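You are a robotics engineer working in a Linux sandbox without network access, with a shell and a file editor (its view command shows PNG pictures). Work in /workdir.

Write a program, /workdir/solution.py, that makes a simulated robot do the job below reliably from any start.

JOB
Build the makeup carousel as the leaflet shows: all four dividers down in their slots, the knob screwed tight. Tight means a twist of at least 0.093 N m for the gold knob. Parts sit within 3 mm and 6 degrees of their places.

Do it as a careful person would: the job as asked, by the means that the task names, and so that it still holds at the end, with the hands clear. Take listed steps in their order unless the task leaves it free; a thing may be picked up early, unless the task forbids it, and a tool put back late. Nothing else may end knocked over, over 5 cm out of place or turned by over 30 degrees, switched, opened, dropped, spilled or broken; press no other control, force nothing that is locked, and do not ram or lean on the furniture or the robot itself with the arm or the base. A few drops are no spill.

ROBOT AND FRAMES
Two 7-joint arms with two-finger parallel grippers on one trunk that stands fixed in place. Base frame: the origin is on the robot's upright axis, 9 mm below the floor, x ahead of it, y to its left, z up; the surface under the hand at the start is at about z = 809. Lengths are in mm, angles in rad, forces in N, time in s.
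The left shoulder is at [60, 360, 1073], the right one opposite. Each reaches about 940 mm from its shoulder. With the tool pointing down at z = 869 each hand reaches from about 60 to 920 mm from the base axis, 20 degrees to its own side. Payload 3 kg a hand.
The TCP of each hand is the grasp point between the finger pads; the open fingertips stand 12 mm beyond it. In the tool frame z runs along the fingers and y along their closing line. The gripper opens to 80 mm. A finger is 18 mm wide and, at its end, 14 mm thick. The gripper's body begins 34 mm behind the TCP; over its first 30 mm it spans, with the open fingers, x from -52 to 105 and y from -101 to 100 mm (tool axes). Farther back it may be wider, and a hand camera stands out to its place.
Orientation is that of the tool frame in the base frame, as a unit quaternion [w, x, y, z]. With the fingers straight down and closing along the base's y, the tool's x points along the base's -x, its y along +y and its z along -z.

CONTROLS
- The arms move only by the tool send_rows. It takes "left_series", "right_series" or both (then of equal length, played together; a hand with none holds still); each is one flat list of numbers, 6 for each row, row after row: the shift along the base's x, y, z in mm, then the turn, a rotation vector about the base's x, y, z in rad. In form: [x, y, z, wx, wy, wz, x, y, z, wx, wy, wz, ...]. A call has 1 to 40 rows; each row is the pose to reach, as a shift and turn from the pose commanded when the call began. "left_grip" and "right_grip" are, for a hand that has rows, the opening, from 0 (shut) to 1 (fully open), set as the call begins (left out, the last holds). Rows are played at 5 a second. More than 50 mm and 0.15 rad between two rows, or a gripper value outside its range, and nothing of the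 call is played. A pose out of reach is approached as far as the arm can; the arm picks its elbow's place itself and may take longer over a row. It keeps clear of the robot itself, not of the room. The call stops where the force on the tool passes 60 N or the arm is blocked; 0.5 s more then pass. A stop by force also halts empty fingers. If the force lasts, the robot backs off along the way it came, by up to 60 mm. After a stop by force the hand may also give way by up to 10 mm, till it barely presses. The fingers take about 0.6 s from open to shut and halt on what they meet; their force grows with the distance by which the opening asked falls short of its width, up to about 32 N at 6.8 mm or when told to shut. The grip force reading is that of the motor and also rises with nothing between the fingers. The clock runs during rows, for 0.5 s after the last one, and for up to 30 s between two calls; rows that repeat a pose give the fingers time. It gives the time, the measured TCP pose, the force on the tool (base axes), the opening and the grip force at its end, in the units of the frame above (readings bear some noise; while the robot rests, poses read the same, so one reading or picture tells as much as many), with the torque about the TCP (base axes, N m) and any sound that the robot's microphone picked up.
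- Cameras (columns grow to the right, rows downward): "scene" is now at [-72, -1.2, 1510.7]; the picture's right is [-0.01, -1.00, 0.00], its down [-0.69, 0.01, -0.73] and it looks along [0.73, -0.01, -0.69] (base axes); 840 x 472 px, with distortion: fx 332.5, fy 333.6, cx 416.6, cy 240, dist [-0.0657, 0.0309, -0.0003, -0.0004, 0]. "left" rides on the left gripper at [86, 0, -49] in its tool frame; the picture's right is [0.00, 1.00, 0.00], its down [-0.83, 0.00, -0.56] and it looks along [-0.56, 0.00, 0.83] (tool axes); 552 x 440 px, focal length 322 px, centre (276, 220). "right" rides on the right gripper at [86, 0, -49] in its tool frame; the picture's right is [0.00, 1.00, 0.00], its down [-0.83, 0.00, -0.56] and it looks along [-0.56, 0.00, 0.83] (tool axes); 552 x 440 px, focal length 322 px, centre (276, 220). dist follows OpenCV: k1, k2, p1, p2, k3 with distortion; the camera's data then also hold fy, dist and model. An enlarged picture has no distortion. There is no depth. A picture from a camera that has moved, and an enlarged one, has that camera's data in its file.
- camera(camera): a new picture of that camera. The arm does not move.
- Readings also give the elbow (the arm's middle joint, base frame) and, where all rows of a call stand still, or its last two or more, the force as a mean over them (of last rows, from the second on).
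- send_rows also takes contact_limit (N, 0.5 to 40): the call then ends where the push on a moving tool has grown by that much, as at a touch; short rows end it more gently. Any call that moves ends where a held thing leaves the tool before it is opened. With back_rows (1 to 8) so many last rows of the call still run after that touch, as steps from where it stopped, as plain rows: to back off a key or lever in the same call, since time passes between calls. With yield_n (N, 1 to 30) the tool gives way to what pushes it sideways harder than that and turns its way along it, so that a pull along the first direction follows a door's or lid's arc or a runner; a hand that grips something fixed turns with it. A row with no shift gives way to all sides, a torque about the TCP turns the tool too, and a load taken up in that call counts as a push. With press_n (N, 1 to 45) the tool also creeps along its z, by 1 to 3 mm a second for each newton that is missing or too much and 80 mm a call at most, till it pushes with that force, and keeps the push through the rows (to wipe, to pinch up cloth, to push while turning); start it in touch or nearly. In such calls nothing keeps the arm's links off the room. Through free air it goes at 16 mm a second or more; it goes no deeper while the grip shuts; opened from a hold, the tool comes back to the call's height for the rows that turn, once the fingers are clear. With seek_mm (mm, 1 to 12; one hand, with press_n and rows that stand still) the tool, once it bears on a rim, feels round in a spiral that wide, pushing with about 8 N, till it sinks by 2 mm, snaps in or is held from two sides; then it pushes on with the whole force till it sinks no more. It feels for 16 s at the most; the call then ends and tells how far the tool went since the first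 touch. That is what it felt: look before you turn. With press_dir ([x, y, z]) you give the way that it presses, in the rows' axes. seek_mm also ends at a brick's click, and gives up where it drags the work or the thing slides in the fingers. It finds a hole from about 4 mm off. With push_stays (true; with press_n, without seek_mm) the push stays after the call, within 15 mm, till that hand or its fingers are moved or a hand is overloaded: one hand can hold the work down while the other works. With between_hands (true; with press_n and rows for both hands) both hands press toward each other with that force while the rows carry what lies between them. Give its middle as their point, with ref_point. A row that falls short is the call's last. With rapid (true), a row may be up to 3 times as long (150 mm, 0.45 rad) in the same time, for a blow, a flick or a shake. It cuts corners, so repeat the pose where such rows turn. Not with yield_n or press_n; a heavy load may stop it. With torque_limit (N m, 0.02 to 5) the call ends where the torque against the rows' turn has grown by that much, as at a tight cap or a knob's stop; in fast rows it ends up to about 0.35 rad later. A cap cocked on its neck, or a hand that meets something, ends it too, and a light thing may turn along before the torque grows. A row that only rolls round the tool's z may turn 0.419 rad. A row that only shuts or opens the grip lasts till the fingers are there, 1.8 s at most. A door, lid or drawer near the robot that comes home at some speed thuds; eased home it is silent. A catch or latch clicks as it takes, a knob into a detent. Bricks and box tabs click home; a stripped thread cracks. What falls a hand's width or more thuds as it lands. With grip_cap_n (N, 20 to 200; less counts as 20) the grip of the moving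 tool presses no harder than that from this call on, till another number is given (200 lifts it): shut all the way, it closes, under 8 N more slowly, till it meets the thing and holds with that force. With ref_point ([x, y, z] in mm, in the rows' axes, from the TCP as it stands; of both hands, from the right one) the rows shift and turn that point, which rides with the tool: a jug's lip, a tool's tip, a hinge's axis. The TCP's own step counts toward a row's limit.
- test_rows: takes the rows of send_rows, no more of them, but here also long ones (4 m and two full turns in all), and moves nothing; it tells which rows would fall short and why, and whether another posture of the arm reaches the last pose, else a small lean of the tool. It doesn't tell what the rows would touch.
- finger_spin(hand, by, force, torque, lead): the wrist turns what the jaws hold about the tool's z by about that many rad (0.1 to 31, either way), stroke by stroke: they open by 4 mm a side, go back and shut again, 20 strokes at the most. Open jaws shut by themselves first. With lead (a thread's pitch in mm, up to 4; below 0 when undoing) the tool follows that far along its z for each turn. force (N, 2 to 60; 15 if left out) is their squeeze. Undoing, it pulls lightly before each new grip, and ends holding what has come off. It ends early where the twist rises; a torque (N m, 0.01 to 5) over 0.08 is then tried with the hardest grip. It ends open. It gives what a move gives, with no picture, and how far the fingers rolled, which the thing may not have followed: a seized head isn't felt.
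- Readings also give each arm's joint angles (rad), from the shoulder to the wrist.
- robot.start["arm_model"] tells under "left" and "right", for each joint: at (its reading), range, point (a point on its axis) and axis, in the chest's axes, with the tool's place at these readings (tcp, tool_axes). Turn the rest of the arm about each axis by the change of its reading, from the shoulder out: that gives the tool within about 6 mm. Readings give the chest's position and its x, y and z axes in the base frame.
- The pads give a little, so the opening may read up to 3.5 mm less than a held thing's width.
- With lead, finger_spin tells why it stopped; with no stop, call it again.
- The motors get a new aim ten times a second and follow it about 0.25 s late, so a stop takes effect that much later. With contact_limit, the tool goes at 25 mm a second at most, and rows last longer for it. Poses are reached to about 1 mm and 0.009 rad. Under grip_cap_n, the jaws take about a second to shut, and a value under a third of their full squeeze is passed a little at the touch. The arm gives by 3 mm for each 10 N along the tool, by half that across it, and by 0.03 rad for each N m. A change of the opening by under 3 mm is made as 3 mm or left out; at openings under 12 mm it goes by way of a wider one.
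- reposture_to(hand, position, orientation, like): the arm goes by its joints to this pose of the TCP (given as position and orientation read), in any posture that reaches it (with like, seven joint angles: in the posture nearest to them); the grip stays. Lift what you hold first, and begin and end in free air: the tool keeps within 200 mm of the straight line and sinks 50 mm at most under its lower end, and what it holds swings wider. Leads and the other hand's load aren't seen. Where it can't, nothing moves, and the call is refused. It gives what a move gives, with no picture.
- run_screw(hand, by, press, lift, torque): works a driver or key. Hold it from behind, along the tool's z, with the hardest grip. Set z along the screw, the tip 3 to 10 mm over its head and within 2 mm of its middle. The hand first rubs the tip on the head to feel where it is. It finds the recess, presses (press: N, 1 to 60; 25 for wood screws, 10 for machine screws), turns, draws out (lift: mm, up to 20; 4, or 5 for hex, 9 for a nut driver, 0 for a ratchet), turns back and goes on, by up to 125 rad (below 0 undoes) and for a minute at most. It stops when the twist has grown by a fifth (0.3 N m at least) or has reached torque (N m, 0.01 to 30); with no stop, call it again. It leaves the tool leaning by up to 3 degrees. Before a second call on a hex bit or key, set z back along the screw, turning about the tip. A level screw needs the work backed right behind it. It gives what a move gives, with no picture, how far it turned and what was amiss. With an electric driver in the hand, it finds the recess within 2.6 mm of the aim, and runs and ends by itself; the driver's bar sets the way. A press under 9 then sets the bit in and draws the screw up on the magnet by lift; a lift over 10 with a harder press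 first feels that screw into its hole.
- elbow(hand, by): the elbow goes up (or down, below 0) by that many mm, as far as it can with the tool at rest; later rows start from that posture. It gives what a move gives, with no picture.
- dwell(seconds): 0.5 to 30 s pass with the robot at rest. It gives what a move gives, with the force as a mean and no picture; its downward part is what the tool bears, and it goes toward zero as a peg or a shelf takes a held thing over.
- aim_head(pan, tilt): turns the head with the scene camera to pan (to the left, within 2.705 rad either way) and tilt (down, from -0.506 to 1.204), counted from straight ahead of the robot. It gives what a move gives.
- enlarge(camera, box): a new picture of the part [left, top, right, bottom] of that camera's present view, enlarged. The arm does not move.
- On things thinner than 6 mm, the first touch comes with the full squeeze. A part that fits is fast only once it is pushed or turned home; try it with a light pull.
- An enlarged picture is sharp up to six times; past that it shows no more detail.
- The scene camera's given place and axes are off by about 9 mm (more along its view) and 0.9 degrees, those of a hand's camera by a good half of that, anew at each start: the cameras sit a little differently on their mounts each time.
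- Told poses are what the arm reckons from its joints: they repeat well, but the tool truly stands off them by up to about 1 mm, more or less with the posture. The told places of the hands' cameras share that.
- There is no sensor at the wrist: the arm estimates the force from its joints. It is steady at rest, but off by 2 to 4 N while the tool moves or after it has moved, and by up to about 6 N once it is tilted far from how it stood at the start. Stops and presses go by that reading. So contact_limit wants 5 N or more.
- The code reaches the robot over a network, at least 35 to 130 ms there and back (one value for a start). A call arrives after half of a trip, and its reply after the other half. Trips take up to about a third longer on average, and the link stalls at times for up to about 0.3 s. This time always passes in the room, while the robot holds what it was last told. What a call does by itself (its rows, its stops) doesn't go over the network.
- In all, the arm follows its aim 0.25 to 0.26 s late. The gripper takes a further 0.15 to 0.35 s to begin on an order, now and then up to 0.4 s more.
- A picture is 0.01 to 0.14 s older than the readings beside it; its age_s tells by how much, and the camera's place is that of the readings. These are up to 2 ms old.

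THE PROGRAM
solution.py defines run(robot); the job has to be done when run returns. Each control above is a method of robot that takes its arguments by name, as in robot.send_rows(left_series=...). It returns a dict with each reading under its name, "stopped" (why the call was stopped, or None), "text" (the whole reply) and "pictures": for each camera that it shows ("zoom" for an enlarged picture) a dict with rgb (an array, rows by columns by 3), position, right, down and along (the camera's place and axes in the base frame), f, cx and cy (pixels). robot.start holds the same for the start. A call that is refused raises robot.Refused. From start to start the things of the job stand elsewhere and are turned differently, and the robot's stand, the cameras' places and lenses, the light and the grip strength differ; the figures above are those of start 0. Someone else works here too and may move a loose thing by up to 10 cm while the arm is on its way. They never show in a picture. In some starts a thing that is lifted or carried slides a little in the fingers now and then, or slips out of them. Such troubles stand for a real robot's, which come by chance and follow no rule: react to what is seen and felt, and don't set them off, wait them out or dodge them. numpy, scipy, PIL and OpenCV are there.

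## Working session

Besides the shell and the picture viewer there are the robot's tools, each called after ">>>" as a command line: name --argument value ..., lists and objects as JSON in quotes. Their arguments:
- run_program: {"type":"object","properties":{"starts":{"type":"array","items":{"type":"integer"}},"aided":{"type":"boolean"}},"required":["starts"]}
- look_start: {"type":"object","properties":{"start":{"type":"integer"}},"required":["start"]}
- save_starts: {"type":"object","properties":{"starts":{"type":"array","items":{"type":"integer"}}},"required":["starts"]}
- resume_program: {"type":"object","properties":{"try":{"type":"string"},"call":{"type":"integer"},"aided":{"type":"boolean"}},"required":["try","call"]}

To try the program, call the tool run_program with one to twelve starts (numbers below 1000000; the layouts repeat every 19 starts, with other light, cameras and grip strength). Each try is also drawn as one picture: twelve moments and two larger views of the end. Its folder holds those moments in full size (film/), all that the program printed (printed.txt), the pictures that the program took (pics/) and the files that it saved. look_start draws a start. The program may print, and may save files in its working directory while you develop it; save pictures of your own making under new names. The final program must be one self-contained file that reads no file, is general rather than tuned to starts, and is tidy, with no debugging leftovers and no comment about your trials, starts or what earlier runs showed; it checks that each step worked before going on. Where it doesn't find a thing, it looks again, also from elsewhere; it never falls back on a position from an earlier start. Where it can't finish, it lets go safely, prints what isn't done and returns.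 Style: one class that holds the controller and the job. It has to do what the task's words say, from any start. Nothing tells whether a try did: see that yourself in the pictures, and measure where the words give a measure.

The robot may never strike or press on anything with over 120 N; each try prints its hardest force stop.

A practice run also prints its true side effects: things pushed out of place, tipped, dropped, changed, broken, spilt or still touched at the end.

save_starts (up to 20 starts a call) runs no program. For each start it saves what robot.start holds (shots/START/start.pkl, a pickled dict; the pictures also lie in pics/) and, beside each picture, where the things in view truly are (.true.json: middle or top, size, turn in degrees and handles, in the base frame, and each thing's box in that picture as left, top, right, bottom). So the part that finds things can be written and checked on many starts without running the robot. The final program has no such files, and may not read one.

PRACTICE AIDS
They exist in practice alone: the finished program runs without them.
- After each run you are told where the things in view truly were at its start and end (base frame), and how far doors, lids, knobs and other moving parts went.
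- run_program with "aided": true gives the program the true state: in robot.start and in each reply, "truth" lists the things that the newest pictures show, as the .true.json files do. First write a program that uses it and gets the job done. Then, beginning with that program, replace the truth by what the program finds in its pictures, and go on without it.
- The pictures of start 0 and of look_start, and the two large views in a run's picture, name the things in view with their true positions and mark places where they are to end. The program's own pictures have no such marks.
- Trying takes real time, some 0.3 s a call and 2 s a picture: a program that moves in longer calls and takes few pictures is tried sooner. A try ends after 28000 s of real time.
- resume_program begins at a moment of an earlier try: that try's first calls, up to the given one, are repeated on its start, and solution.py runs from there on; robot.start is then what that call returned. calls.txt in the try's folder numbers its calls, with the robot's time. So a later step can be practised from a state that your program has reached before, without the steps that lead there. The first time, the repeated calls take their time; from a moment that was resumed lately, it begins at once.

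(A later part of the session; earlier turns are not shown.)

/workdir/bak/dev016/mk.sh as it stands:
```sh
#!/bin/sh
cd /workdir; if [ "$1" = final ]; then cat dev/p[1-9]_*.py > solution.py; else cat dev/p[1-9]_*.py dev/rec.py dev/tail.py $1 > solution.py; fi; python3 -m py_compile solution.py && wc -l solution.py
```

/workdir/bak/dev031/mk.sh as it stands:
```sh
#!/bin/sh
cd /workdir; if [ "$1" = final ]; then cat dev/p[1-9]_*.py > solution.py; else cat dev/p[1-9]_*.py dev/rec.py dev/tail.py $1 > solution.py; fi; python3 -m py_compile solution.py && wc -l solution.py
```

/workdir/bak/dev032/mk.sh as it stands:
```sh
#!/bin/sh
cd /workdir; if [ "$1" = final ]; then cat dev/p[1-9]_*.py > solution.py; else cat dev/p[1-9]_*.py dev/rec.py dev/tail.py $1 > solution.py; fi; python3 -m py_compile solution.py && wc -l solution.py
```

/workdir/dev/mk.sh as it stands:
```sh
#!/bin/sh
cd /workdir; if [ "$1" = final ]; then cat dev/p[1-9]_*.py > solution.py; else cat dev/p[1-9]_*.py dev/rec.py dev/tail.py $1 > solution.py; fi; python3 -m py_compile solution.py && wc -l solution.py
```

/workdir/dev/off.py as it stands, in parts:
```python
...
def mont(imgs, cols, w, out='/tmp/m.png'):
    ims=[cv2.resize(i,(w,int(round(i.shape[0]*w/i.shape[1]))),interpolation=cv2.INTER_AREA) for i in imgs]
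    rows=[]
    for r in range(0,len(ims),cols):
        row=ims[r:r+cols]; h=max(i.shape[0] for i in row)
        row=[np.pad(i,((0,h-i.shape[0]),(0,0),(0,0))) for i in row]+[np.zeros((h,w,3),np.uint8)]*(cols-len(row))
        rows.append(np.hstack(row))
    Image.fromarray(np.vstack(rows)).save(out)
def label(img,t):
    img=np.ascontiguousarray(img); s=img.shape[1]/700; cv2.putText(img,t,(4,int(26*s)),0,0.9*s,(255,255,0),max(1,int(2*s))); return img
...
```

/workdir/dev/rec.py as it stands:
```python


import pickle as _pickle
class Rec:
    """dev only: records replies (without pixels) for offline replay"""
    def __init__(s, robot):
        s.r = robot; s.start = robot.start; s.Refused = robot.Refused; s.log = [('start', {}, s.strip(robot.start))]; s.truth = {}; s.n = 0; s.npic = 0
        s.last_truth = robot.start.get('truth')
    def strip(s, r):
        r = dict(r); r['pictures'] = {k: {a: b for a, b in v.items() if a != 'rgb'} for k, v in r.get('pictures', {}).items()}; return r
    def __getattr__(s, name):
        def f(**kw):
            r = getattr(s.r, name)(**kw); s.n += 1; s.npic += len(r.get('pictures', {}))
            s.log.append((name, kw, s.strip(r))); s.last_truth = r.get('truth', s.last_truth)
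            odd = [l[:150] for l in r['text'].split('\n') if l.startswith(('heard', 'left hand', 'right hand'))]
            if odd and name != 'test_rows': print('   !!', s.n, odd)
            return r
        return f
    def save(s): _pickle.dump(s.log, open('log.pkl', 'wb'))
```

View /tmp/m.png

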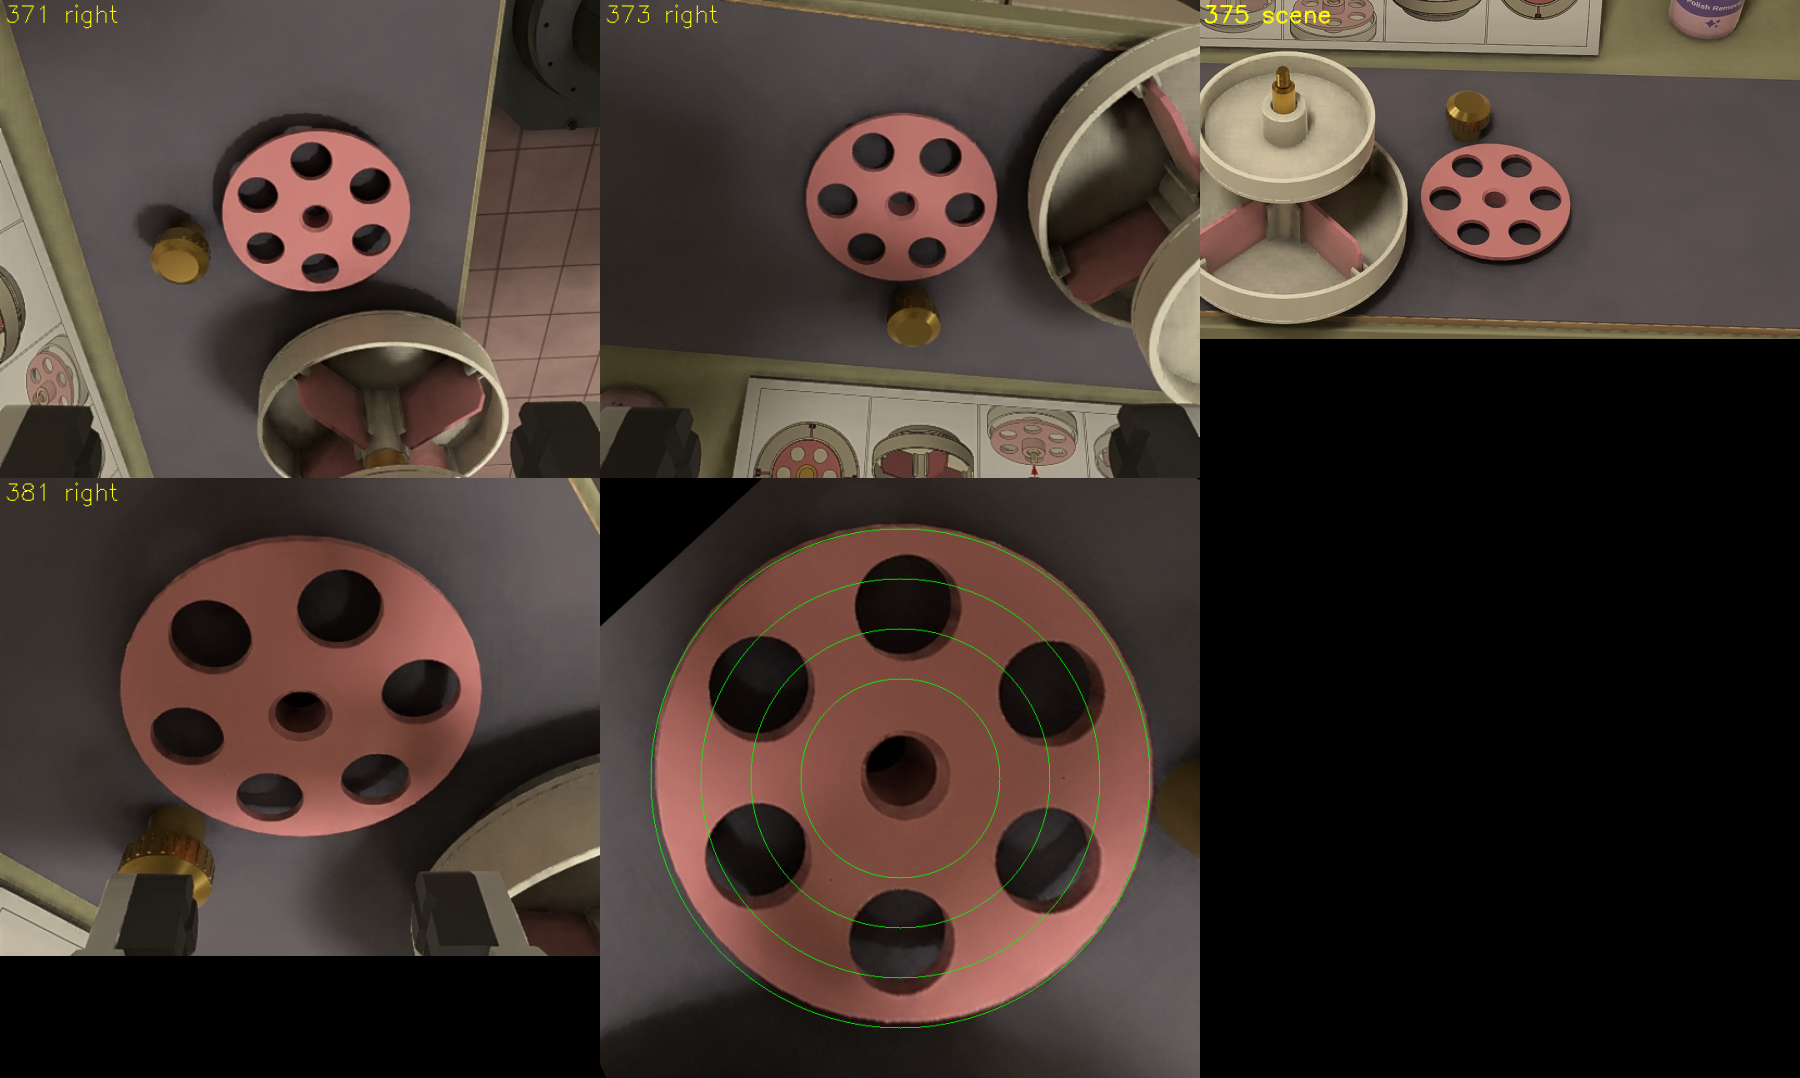

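```bash
cd /workdir; sh dev/mk.sh final; cp solution.py bak/final034.py; grep -n -i -E "truth|pickle|open\(|debug|trial|practice|print\(" solution.py; grep -n "#" solution.py | grep -v -- "-----" | cut -c1-150; tail -4 solution.py
```

```text
1721 solution.py
1667:                print(f"survey: {mishap}")
1693:                print(f"{part.kind}: {mishap}")
1713:            print("The carousel is built and its knob is tight.")
1716:            print(f"Stopped: {mishap}. Not done: {missing}.")
22:# Round parts: half of the cross-section as (radius, height), and the circles that show as edges.
49:# Height of each part's underside over the foot's underside in the finished carousel.
52:DIVIDER = [(-28, 0), (28, 0), (29, 2), (29, 36), (24, 44), (-24, 44), (-29, 36), (-29, 2)]  # x, z
55:# Angles by which the parts that can fall over are tipped on a level top, and anywhere else.
59:# Where round parts are held: the pads' lowest level, their middle, their highest level, and the width.
63:# Parts that go far down the rod are held at a lean, so that the rod passes beside the palm.
65:PITCH = 1.25  # of the knob's thread
66:TORQUES = (0.15, 0.13, 0.11)  # N m, all over what counts as tight; the lower ones in case the foot turns along
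68:SEARCH_SIDES = ((-0.2, 1.2), (0.4, 1.7), (-0.6, 0.7))  # angles of view in each round of the search for a lost part
69:LIKELY, SURE = 0.6, 0.68  # scores of a match between a shape and pictures
71:# The board in its own frame, whose origin is the middle of its top, and the room that is kept clear
72:# behind it. Boxes are (x from, x to, y from, y to, z from, z to).
73:BOARD = (112, 410.5, 7.5)  # half depth, half length, thickness
78:LEAFLET = ((112, 215, 0), (305, 215, 270))  # lower and upper left corner
80:# The hand in its tool frame.
89:ARM_AHEAD = [0.1, 0.1, -0.15, 1.8, 0.0, 1.2, -0.7]  # joint angles with the elbow up and the fingers down
1203:        return [over @ self.shift(-20), *steps]  # off the rod at first, in case it has slid in the fingers
1433:        with contextlib.suppress(RuntimeError):  # the close look that follows decides
1445:        self.held = None  # the new grip may twist it out of the old one
1512:        with contextlib.suppress(RuntimeError):  # the arm may be in the way of the cameras
1596:        with contextlib.suppress(RuntimeError):  # the arm may be in the way of the cameras


def run(robot):
    CarouselBuilder(robot).build()
```

>>> run_program --starts '[200,201,202,203,204,205,206,207,208,209]'

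```text
start 200: the program ran to its end; ended at 1152 s after 542 calls; force stops 0; side effects: none; picture: runs/034_start200/film.png
truly, at the start (base frame, mm): carousel foot middle [597.0, -83.0, 898.0], turned -91.0 degrees; steel bearing middle [504.0, -211.0, 819.0], turned 21.0 degrees; large carousel tray middle [577.0, 124.0, 839.0], turned 175.0 degrees; gold spacer middle [472.0, -419.0, 835.0], turned 111.0 degrees; small carousel tray middle [624.0, -269.0, 829.0], turned -91.0 degrees; pink lipstick plate middle [646.0, -404.0, 823.0], turned 14.0 degrees; pink divider middle [527.0, 259.0, 837.0], turned -91.0 degrees; pink divider middle [574.0, 259.0, 837.0], turned -91.0 degrees; pink divider middle [621.0, 258.0, 837.0], turned -91.0 degrees; pink divider middle [668.0, 258.0, 837.0], turned -91.0 degrees; gold knob middle [640.0, -556.0, 823.0], turned -94.0 degrees; dabber dish middle [756.0, -370.0, 897.0], slid to -0.0 (shut 0.0, open 4.0); polish remover dabber middle [756.0, -370.0, 849.0], turned -91.0 degrees; gel pot lid middle [754.0, -480.0, 834.0], turned -91.0 degrees; spare toothbrush head middle [751.0, 186.0, 845.0], turned -91.0 degrees; carousel leaflet middle [802.0, -85.0, 949.0], turned -91.0 degrees
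truly, at the end (base frame, mm): carousel foot middle [598.0, -83.0, 898.0], turned -97.0 degrees; large carousel tray middle [598.0, -82.0, 862.0], turned -29.0 degrees; gold spacer middle [598.0, -82.0, 906.0], turned 152.0 degrees; small carousel tray middle [598.0, -83.0, 939.0], turned -96.0 degrees; pink lipstick plate middle [598.0, -82.0, 960.0], turned 0.0 degrees; pink divider middle [576.0, -120.0, 864.0], turned 61.0 degrees; pink divider middle [637.0, -104.0, 864.0], turned 151.0 degrees; pink divider middle [618.0, -45.0, 864.0], turned -119.0 degrees; pink divider middle [560.0, -61.0, 864.0], turned -29.0 degrees; gold knob middle [598.0, -83.0, 985.0], turned 103.0 degrees; dabber dish middle [756.0, -370.0, 897.0], slid to -0.0 (shut 0.0, open 4.0)
truly, parts that move: dabber dish slides from 0 (shut) to 4 (open) mm: -0 at the start, -0 to -0 on the way, -0 at the end; nail care drawer slides from 0 (shut) to 425 (open) mm: 0 at the start, 0 to 0 on the way, 0 at the end; makeup drawer slides from 0 (shut) to 425 (open) mm: 36.9 at the start, 36.9 to 36.9 on the way, 36.9 at the end
bearing: it is no longer where it was
large tray: it slipped out of the fingers
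plate: it slipped out of the fingers
The carousel is built and its knob is tight.

start 201: the program ran to its end; ended at 1094 s after 475 calls; force stops 0; side effects: none; picture: runs/034_start201/film.png
truly, at the start (base frame, mm): carousel foot middle [620.0, -117.0, 886.0], turned 109.0 degrees; steel bearing middle [583.0, -276.0, 810.0], turned -163.0 degrees; large carousel tray middle [657.0, 80.0, 829.0], turned -117.0 degrees; gold spacer middle [732.0, -186.0, 824.0], turned -156.0 degrees; small carousel tray middle [704.0, -299.0, 819.0], turned -92.0 degrees; pink lipstick plate middle [700.0, -440.0, 813.0], turned -92.0 degrees; pink divider middle [618.0, 214.0, 827.0], turned -92.0 degrees; pink divider middle [664.0, 213.0, 827.0], turned -92.0 degrees; pink divider middle [709.0, 212.0, 827.0], turned -92.0 degrees; pink divider middle [754.0, 210.0, 827.0], turned -92.0 degrees; gold knob middle [611.0, -509.0, 820.0], turned 175.0 degrees; carousel work board middle [666.0, -118.0, 807.0], turned -92.0 degrees; dabber dish middle [834.0, -408.0, 888.0], slid to -0.0 (shut 0.0, open 4.0); spare toothbrush head middle [839.0, 147.0, 836.0], turned -92.0 degrees; spare toothbrush head middle [840.0, 177.0, 836.0], turned -92.0 degrees
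truly, at the end (base frame, mm): carousel foot middle [617.0, -115.0, 886.0], turned 100.0 degrees; large carousel tray middle [618.0, -116.0, 851.0], turned 98.0 degrees; gold spacer middle [617.0, -116.0, 893.0], turned -159.0 degrees; small carousel tray middle [618.0, -116.0, 925.0], turned -96.0 degrees; pink lipstick plate middle [618.0, -116.0, 946.0], turned -96.0 degrees; pink divider middle [659.0, -110.0, 853.0], turned -172.0 degrees; pink divider middle [624.0, -156.0, 853.0], turned 98.0 degrees; pink divider middle [576.0, -122.0, 853.0], turned 8.0 degrees; pink divider middle [612.0, -75.0, 853.0], turned -81.0 degrees; gold knob middle [617.0, -115.0, 970.0], turned 88.0 degrees
truly, parts that move: dabber dish slides from 0 (shut) to 4 (open) mm: -0 at the start, -0 to -0 on the way, -0 at the end; nail care drawer slides from 0 (shut) to 425 (open) mm: 0 at the start, 0 to 0 on the way, 0 at the end; makeup drawer slides from 0 (shut) to 425 (open) mm: 0 at the start, 0 to 0 on the way, 0 at the end
large tray: the fingers did not close on it
plate: it slipped out of the fingers
The carousel is built and its knob is tight.

start 202: the program ran to its end; ended at 1007 s after 437 calls; force stops 0; side effects: none; picture: runs/034_start202/film.png
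truly, at the start (base frame, mm): carousel foot middle [680.0, -211.0, 883.0], turned -97.0 degrees; steel bearing middle [578.0, -336.0, 808.0], turned 108.0 degrees; large carousel tray middle [693.0, -39.0, 827.0], turned -85.0 degrees; gold spacer middle [634.0, -481.0, 822.0], turned 149.0 degrees; small carousel tray middle [687.0, -389.0, 817.0], turned -97.0 degrees; pink lipstick plate middle [690.0, -632.0, 809.0], turned -174.0 degrees; pink divider middle [648.0, 120.0, 825.0], turned -97.0 degrees; pink divider middle [692.0, 115.0, 825.0], turned -97.0 degrees; pink divider middle [736.0, 110.0, 825.0], turned -97.0 degrees; pink divider middle [781.0, 105.0, 825.0], turned -97.0 degrees; gold knob middle [552.0, -487.0, 819.0], turned -119.0 degrees; carousel work board middle [666.0, -209.0, 806.0], turned -97.0 degrees; carousel leaflet middle [897.0, -249.0, 933.0], turned -97.0 degrees
truly, at the end (base frame, mm): carousel foot middle [679.0, -211.0, 883.0], turned -97.0 degrees; large carousel tray middle [679.0, -212.0, 848.0], turned 99.0 degrees; gold spacer middle [679.0, -211.0, 890.0], turned 152.0 degrees; small carousel tray middle [679.0, -212.0, 922.0], turned -99.0 degrees; pink lipstick plate middle [679.0, -212.0, 942.0], turned 179.0 degrees; pink divider middle [721.0, -205.0, 850.0], turned 9.0 degrees; pink divider middle [686.0, -254.0, 850.0], turned 99.0 degrees; pink divider middle [638.0, -218.0, 850.0], turned 9.0 degrees; pink divider middle [673.0, -171.0, 850.0], turned -81.0 degrees; gold knob middle [679.0, -211.0, 966.0], turned 50.0 degrees
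truly, parts that move: dabber dish slides from 0 (shut) to 4 (open) mm: -0 at the start, -0 to -0 on the way, -0 at the end; nail care drawer slides from 0 (shut) to 425 (open) mm: 0 at the start, 0 to 0 on the way, 0 at the end; makeup drawer slides from 0 (shut) to 425 (open) mm: 0 at the start, 0 to 0 on the way, 0 at the end
The carousel is built and its knob is tight.

start 203: the program ran to its end; ended at 1033 s after 442 calls; force stops 0; side effects: none; picture: runs/034_start203/film.png
truly, at the start (base frame, mm): carousel foot middle [607.0, -42.0, 885.0], turned -30.0 degrees; steel bearing middle [555.0, -163.0, 809.0], turned 10.0 degrees; large carousel tray middle [672.0, 129.0, 828.0], turned -81.0 degrees; gold spacer middle [532.0, -405.0, 824.0], turned 83.0 degrees; small carousel tray middle [686.0, -222.0, 818.0], turned -93.0 degrees; pink lipstick plate middle [637.0, -441.0, 813.0], turned -149.0 degrees; pink divider middle [618.0, 286.0, 827.0], turned -93.0 degrees; pink divider middle [662.0, 283.0, 827.0], turned -93.0 degrees; pink divider middle [707.0, 281.0, 827.0], turned -93.0 degrees; pink divider middle [752.0, 278.0, 827.0], turned -93.0 degrees; gold knob middle [579.0, -276.0, 820.0], turned -127.0 degrees; carousel work board middle [655.0, -43.0, 807.0], turned -93.0 degrees; dabber dish middle [814.0, -338.0, 888.0], slid to -0.0 (shut 0.0, open 4.0); spare toothbrush head middle [838.0, 247.0, 836.0], turned -93.0 degrees; spare toothbrush head middle [836.0, 217.0, 836.0], turned -93.0 degrees; carousel leaflet middle [872.0, -56.0, 926.0], turned -93.0 degrees
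truly, at the end (base frame, mm): carousel foot middle [613.0, -30.0, 885.0], turned -31.0 degrees; large carousel tray middle [613.0, -30.0, 850.0], turned -111.0 degrees; gold spacer middle [613.0, -30.0, 892.0], turned 132.0 degrees; small carousel tray middle [613.0, -30.0, 924.0], turned -94.0 degrees; pink lipstick plate middle [613.0, -30.0, 944.0], turned -150.0 degrees; pink divider middle [598.0, -69.0, 852.0], turned 69.0 degrees; pink divider middle [653.0, -46.0, 852.0], turned 159.0 degrees; pink divider middle [627.0, 8.0, 852.0], turned -111.0 degrees; pink divider middle [574.0, -16.0, 852.0], turned -21.0 degrees; gold knob middle [613.0, -30.0, 968.0], turned -1.0 degrees
truly, parts that move: dabber dish slides from 0 (shut) to 4 (open) mm: -0 at the start, -0 to -0 on the way, -0 at the end; nail care drawer slides from 0 (shut) to 425 (open) mm: 0 at the start, 0 to 0 on the way, 0 at the end; face powder lid turns from 0 (shut) to 120 (open) degrees: -0 at the start, -0 to -0 on the way, -0 at the end
large tray: there is less room round it than it seemed
The carousel is built and its knob is tight.

start 204: the program ran to its end; ended at 1056 s after 470 calls; force stops 0; side effects: none; picture: runs/034_start204/film.png
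truly, at the start (base frame, mm): carousel foot middle [662.0, 33.0, 887.0], turned 96.0 degrees; steel bearing middle [651.0, -92.0, 809.0], turned -86.0 degrees; large carousel tray middle [685.0, 207.0, 829.0], turned -74.0 degrees; gold spacer middle [633.0, -173.0, 824.0], turned 80.0 degrees; small carousel tray middle [741.0, -191.0, 819.0], turned 16.0 degrees; pink lipstick plate middle [775.0, -337.0, 813.0], turned -74.0 degrees; pink divider middle [609.0, 360.0, 827.0], turned -86.0 degrees; pink divider middle [655.0, 363.0, 827.0], turned -86.0 degrees; pink divider middle [700.0, 367.0, 827.0], turned -86.0 degrees; pink divider middle [746.0, 370.0, 827.0], turned -86.0 degrees; gold knob middle [646.0, -334.0, 820.0], turned -137.0 degrees; spare toothbrush head middle [838.0, 323.0, 835.0], turned -86.0 degrees; dabber dish middle [889.0, -260.0, 888.0], slid to -0.0 (shut 0.0, open 4.0); spare toothbrush head middle [840.0, 293.0, 835.0], turned -86.0 degrees; carousel work board middle [690.0, 30.0, 807.0], turned -86.0 degrees; tweezers middle [842.0, 388.0, 800.0], turned -6.0 degrees
truly, at the end (base frame, mm): carousel foot middle [661.0, 34.0, 887.0], turned 96.0 degrees; large carousel tray middle [661.0, 34.0, 851.0], turned 76.0 degrees; gold spacer middle [661.0, 34.0, 894.0], turned 103.0 degrees; small carousel tray middle [661.0, 34.0, 927.0], turned 17.0 degrees; pink lipstick plate middle [661.0, 34.0, 948.0], turned -73.0 degrees; pink divider middle [651.0, -7.0, 853.0], turned 76.0 degrees; pink divider middle [703.0, 23.0, 853.0], turned 166.0 degrees; pink divider middle [672.0, 76.0, 853.0], turned -104.0 degrees; pink divider middle [620.0, 44.0, 853.0], turned -14.0 degrees; gold knob middle [661.0, 34.0, 972.0], turned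 -126.0 degrees
truly, parts that move: dabber dish slides from 0 (shut) to 4 (open) mm: -0 at the start, -0 to -0 on the way, -0 at the end; nail care drawer slides from 0 (shut) to 425 (open) mm: 0 at the start, 0 to 0 on the way, 0 at the end; makeup drawer slides from 0 (shut) to 425 (open) mm: 0 at the start, 0 to 0 on the way, 0 at the end
bearing: the right hand did not get there: out of reach
plate: it is no longer where it was
The carousel is built and its knob is tight.

start 205: the program ran to its end; ended at 937 s after 429 calls; force stops 0; side effects: none; picture: runs/034_start205/film.png
truly, at the start (base frame, mm): carousel foot middle [698.0, -38.0, 893.0], turned -90.0 degrees; steel bearing middle [627.0, -171.0, 814.0], turned 17.0 degrees; large carousel tray middle [679.0, 186.0, 834.0], turned 179.0 degrees; gold spacer middle [639.0, -413.0, 829.0], turned 110.0 degrees; small carousel tray middle [729.0, -223.0, 823.0], turned -90.0 degrees; pink lipstick plate middle [730.0, -369.0, 818.0], turned -90.0 degrees; pink divider middle [622.0, 302.0, 832.0], turned -90.0 degrees; pink divider middle [669.0, 303.0, 832.0], turned -90.0 degrees; pink divider middle [715.0, 303.0, 832.0], turned -90.0 degrees; pink divider middle [762.0, 304.0, 832.0], turned -90.0 degrees; gold knob middle [615.0, -282.0, 825.0], turned 129.0 degrees; dabber dish middle [864.0, -349.0, 892.0], slid to -0.0 (shut 0.0, open 4.0); carousel work board middle [683.0, -38.0, 812.0], turned -90.0 degrees; carousel leaflet middle [904.0, -64.0, 926.0], turned -90.0 degrees; polish remover dabber middle [864.0, -349.0, 843.0], turned -90.0 degrees; gel pot lid middle [865.0, -459.0, 829.0], turned -90.0 degrees
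truly, at the end (base frame, mm): carousel foot middle [697.0, -37.0, 893.0], turned -95.0 degrees; large carousel tray middle [697.0, -38.0, 857.0], turned 24.0 degrees; gold spacer middle [697.0, -37.0, 900.0], turned 160.0 degrees; small carousel tray middle [697.0, -37.0, 933.0], turned -95.0 degrees; pink lipstick plate middle [697.0, -37.0, 955.0], turned -90.0 degrees; pink divider middle [736.0, -20.0, 858.0], turned -156.0 degrees; pink divider middle [715.0, -78.0, 858.0], turned 114.0 degrees; pink divider middle [657.0, -55.0, 858.0], turned 24.0 degrees; pink divider middle [679.0, 3.0, 858.0], turned -66.0 degrees; gold knob middle [697.0, -37.0, 980.0], turned 25.0 degrees
truly, parts that move: dabber dish slides from 0 (shut) to 4 (open) mm: -0 at the start, -0 to -0 on the way, -0 at the end; nail care drawer slides from 0 (shut) to 425 (open) mm: 0 at the start, 0 to 0 on the way, 0 at the end; makeup drawer slides from 0 (shut) to 425 (open) mm: 0 at the start, 0 to 0 on the way, 0 at the end
The carousel is built and its knob is tight.

start 206: the program ran to its end; ended at 1263 s after 587 calls; force stops 0; side effects: none; picture: runs/034_start206/film.png
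truly, at the start (base frame, mm): carousel foot middle [724.0, 69.0, 894.0], turned -87.0 degrees; steel bearing middle [724.0, -55.0, 817.0], turned 172.0 degrees; large carousel tray middle [665.0, 252.0, 837.0], turned -124.0 degrees; gold spacer middle [692.0, -280.0, 832.0], turned 82.0 degrees; small carousel tray middle [718.0, -181.0, 826.0], turned 99.0 degrees; pink lipstick plate middle [803.0, -339.0, 820.0], turned 109.0 degrees; pink divider middle [638.0, 401.0, 835.0], turned -87.0 degrees; pink divider middle [683.0, 403.0, 835.0], turned -87.0 degrees; pink divider middle [729.0, 405.0, 835.0], turned -87.0 degrees; pink divider middle [775.0, 407.0, 835.0], turned -87.0 degrees; gold knob middle [626.0, -230.0, 828.0], turned -109.0 degrees; dabber dish middle [898.0, -209.0, 895.0], slid to -0.0 (shut 0.0, open 4.0); polish remover dabber middle [898.0, -209.0, 846.0], turned -87.0 degrees; carousel work board middle [709.0, 69.0, 815.0], turned -87.0 degrees; gel pot lid middle [903.0, -318.0, 832.0], turned -87.0 degrees; gel polish pot middle [903.0, -318.0, 816.0], turned -87.0 degrees
truly, at the end (base frame, mm): carousel foot middle [727.0, 70.0, 894.0], turned -94.0 degrees; large carousel tray middle [727.0, 70.0, 859.0], turned -99.0 degrees; gold spacer middle [727.0, 70.0, 902.0], turned 169.0 degrees; small carousel tray middle [727.0, 70.0, 934.0], turned 102.0 degrees; pink lipstick plate middle [727.0, 70.0, 955.0], turned 135.0 degrees; pink divider middle [721.0, 28.0, 860.0], turned 82.0 degrees; pink divider middle [769.0, 64.0, 860.0], turned 171.0 degrees; pink divider middle [734.0, 113.0, 860.0], turned 81.0 degrees; pink divider middle [685.0, 76.0, 860.0], turned -9.0 degrees; gold knob middle [727.0, 70.0, 980.0],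 turned -10.0 degrees
truly, parts that move: dabber dish slides from 0 (shut) to 4 (open) mm: -0 at the start, -0 to -0 on the way, -0 at the end; nail care drawer slides from 0 (shut) to 425 (open) mm: 49.5 at the start, 49.5 to 49.5 on the way, 49.5 at the end; makeup drawer slides from 0 (shut) to 425 (open) mm: 0 at the start, 0 to 0 on the way, 0 at the end
large tray: it slipped out of the fingers
divider: it slipped out of the fingers
knob: the right hand cannot fit it as it is held
The carousel is built and its knob is tight.

start 207: the program ran to its end; ended at 1072 s after 458 calls; force stops 0; side effects: none; picture: runs/034_start207/film.png
truly, at the start (base frame, mm): carousel foot middle [605.0, -130.0, 884.0], turned 72.0 degrees; steel bearing middle [533.0, -274.0, 806.0], turned -75.0 degrees; large carousel tray middle [579.0, 55.0, 826.0], turned -18.0 degrees; gold spacer middle [501.0, -336.0, 821.0], turned -93.0 degrees; small carousel tray middle [641.0, -307.0, 815.0], turned -93.0 degrees; pink lipstick plate middle [604.0, -538.0, 809.0], turned 29.0 degrees; pink divider middle [564.0, 214.0, 824.0], turned -93.0 degrees; pink divider middle [610.0, 212.0, 824.0], turned -93.0 degrees; pink divider middle [656.0, 210.0, 824.0], turned -93.0 degrees; pink divider middle [702.0, 208.0, 824.0], turned -93.0 degrees; gold knob middle [542.0, -396.0, 817.0], turned 177.0 degrees; spare toothbrush head middle [785.0, 138.0, 832.0], turned -93.0 degrees; carousel work board middle [606.0, -123.0, 804.0], turned -93.0 degrees; spare toothbrush head middle [786.0, 168.0, 832.0], turned -93.0 degrees; dabber dish middle [769.0, -416.0, 884.0], slid to -0.0 (shut 0.0, open 4.0); lipstick cap middle [537.0, 172.0, 677.0],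 turned -89.0 degrees
truly, at the end (base frame, mm): carousel foot middle [603.0, -130.0, 884.0], turned 66.0 degrees; large carousel tray middle [604.0, -131.0, 848.0], turned -172.0 degrees; gold spacer middle [603.0, -131.0, 891.0], turned -79.0 degrees; small carousel tray middle [603.0, -131.0, 924.0], turned -98.0 degrees; pink lipstick plate middle [604.0, -131.0, 945.0], turned 33.0 degrees; pink divider middle [645.0, -124.0, 850.0], turned -171.0 degrees; pink divider middle [610.0, -174.0, 850.0], turned 99.0 degrees; pink divider middle [560.0, -137.0, 850.0], turned 8.0 degrees; pink divider middle [597.0, -89.0, 850.0], turned -81.0 degrees; gold knob middle [603.0, -130.0, 969.0], turned 168.0 degrees; dabber dish middle [769.0, -416.0, 884.0], slid to -0.0 (shut 0.0, open 4.0)
truly, parts that move: dabber dish slides from 0 (shut) to 4 (open) mm: -0 at the start, -0 to -0 on the way, -0 at the end; nail care drawer slides from 0 (shut) to 425 (open) mm: 0 at the start, 0 to 0 on the way, 0 at the end; face powder lid turns from 0 (shut) to 120 (open) degrees: -0 at the start, -0 to -0 on the way, -0 at the end; makeup drawer slides from 0 (shut) to 425 (open) mm: 60.5 at the start, 60.5 to 60.5 on the way, 60.5 at the end
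large tray: it slipped out of the fingers
The carousel is built and its knob is tight.

start 208: the program ran to its end; ended at 953 s after 434 calls; force stops 0; side effects: none; picture: runs/034_start208/film.png
truly, at the start (base frame, mm): carousel foot middle [619.0, -110.0, 884.0], turned -87.0 degrees; steel bearing middle [563.0, -235.0, 806.0], turned -87.0 degrees; large carousel tray middle [602.0, 70.0, 825.0], turned -75.0 degrees; gold spacer middle [521.0, -310.0, 821.0], turned 42.0 degrees; small carousel tray middle [659.0, -292.0, 815.0], turned -87.0 degrees; pink lipstick plate middle [651.0, -433.0, 809.0], turned 91.0 degrees; pink divider middle [526.0, 226.0, 824.0], turned -87.0 degrees; pink divider middle [573.0, 229.0, 824.0], turned -87.0 degrees; pink divider middle [619.0, 232.0, 824.0], turned -87.0 degrees; pink divider middle [666.0, 234.0, 824.0], turned -87.0 degrees; gold knob middle [561.0, -499.0, 817.0], turned 110.0 degrees; spare toothbrush head middle [752.0, 199.0, 831.0], turned -87.0 degrees; spare toothbrush head middle [754.0, 169.0, 831.0], turned -87.0 degrees; dabber dish middle [797.0, -384.0, 883.0], slid to -0.0 (shut 0.0, open 4.0); carousel work board middle [605.0, -111.0, 803.0], turned -87.0 degrees; tweezers middle [758.0, 275.0, 796.0], turned -7.0 degrees
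truly, at the end (base frame, mm): carousel foot middle [618.0, -106.0, 884.0], turned -93.0 degrees; large carousel tray middle [618.0, -107.0, 848.0], turned 96.0 degrees; gold spacer middle [618.0, -107.0, 892.0], turned 67.0 degrees; small carousel tray middle [617.0, -107.0, 925.0], turned -90.0 degrees; pink lipstick plate middle [618.0, -107.0, 946.0], turned 87.0 degrees; pink divider middle [660.0, -102.0, 850.0], turned -174.0 degrees; pink divider middle [622.0, -149.0, 850.0], turned 96.0 degrees; pink divider middle [575.0, -112.0, 850.0], turned 6.0 degrees; pink divider middle [613.0, -64.0, 850.0], turned -84.0 degrees; gold knob middle [618.0, -106.0, 971.0], turned -8.0 degrees
truly, parts that move: dabber dish slides from 0 (shut) to 4 (open) mm: -0 at the start, -0 to -0 on the way, -0 at the end; nail care drawer slides from 0 (shut) to 425 (open) mm: 0 at the start, 0 to 0 on the way, 0 at the end; makeup drawer slides from 0 (shut) to 425 (open) mm: 0 at the start, 0 to 0 on the way, 0 at the end
The carousel is built and its knob is tight.

start 209: the program ran to its end; ended at 1004 s after 434 calls; force stops 0; side effects: none; picture: runs/034_start209/film.png
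truly, at the start (base frame, mm): carousel foot middle [630.0, -17.0, 899.0], turned -89.0 degrees; steel bearing middle [530.0, -165.0, 821.0], turned -55.0 degrees; large carousel tray middle [620.0, 162.0, 841.0], turned -77.0 degrees; gold spacer middle [514.0, -38.0, 836.0], turned 27.0 degrees; small carousel tray middle [661.0, -201.0, 830.0], turned -89.0 degrees; pink lipstick plate middle [645.0, -422.0, 824.0], turned 173.0 degrees; pink divider middle [552.0, 321.0, 839.0], turned -89.0 degrees; pink divider middle [599.0, 322.0, 839.0], turned -89.0 degrees; pink divider middle [645.0, 322.0, 839.0], turned -89.0 degrees; pink divider middle [692.0, 323.0, 839.0], turned -89.0 degrees; gold knob middle [526.0, -285.0, 832.0], turned -45.0 degrees; dabber dish middle [802.0, -305.0, 899.0], slid to -0.0 (shut 0.0, open 4.0); spare toothbrush head middle [781.0, 280.0, 847.0], turned -89.0 degrees; spare toothbrush head middle [781.0, 250.0, 847.0], turned -89.0 degrees; carousel work board middle [615.0, -17.0, 818.0], turned -89.0 degrees; carousel leaflet middle [840.0, -19.0, 943.0], turned -89.0 degrees
truly, at the end (base frame, mm): carousel foot middle [630.0, -18.0, 899.0], turned -89.0 degrees; large carousel tray middle [630.0, -18.0, 863.0], turned 71.0 degrees; gold spacer middle [630.0, -18.0, 907.0], turned 28.0 degrees; small carousel tray middle [630.0, -18.0, 940.0], turned -95.0 degrees; pink lipstick plate middle [630.0, -18.0, 961.0], turned 173.0 degrees; pink divider middle [616.0, -59.0, 865.0], turned 70.0 degrees; pink divider middle [671.0, -33.0, 865.0], turned 160.0 degrees; pink divider middle [644.0, 23.0, 865.0], turned -110.0 degrees; pink divider middle [590.0, -4.0, 865.0], turned -20.0 degrees; gold knob middle [630.0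, -18.0, 986.0], turned -63.0 degrees
truly, parts that move: dabber dish slides from 0 (shut) to 4 (open) mm: -0 at the start, -0 to -0 on the way, -0 at the end; nail care drawer slides from 0 (shut) to 425 (open) mm: 0 at the start, 0 to 0 on the way, 0 at the end; makeup drawer slides from 0 (shut) to 425 (open) mm: 0 at the start, 0 to 0 on the way, 0 at the end
The carousel is built and its knob is tight.
```

```bash
cd /workdir/dev; cat > /tmp/g.py <<'E'
import sys
from off import *
ims=[]
for d in sorted(glob.glob(f'/workdir/runs/{sys.argv[1]}_*')):
    files=sorted(glob.glob(d+'/pics/*.png'),key=lambda f:int(os.path.basename(f).split('_')[0]))[-3:]
    for k,f in enumerate(files):
        im=np.array(Image.open(f).convert('RGB')); h,w,_=im.shape; im=im[:,w//2-int(h*.4):w//2+int(h*.4)]
        ims.append(label((im[::-1,::-1] if k else im)[int(h*.15):].copy(),d[-3:]))
mont(ims,6,330)
E
./py /tmp/g.py 034
```

```text
(no output)
```

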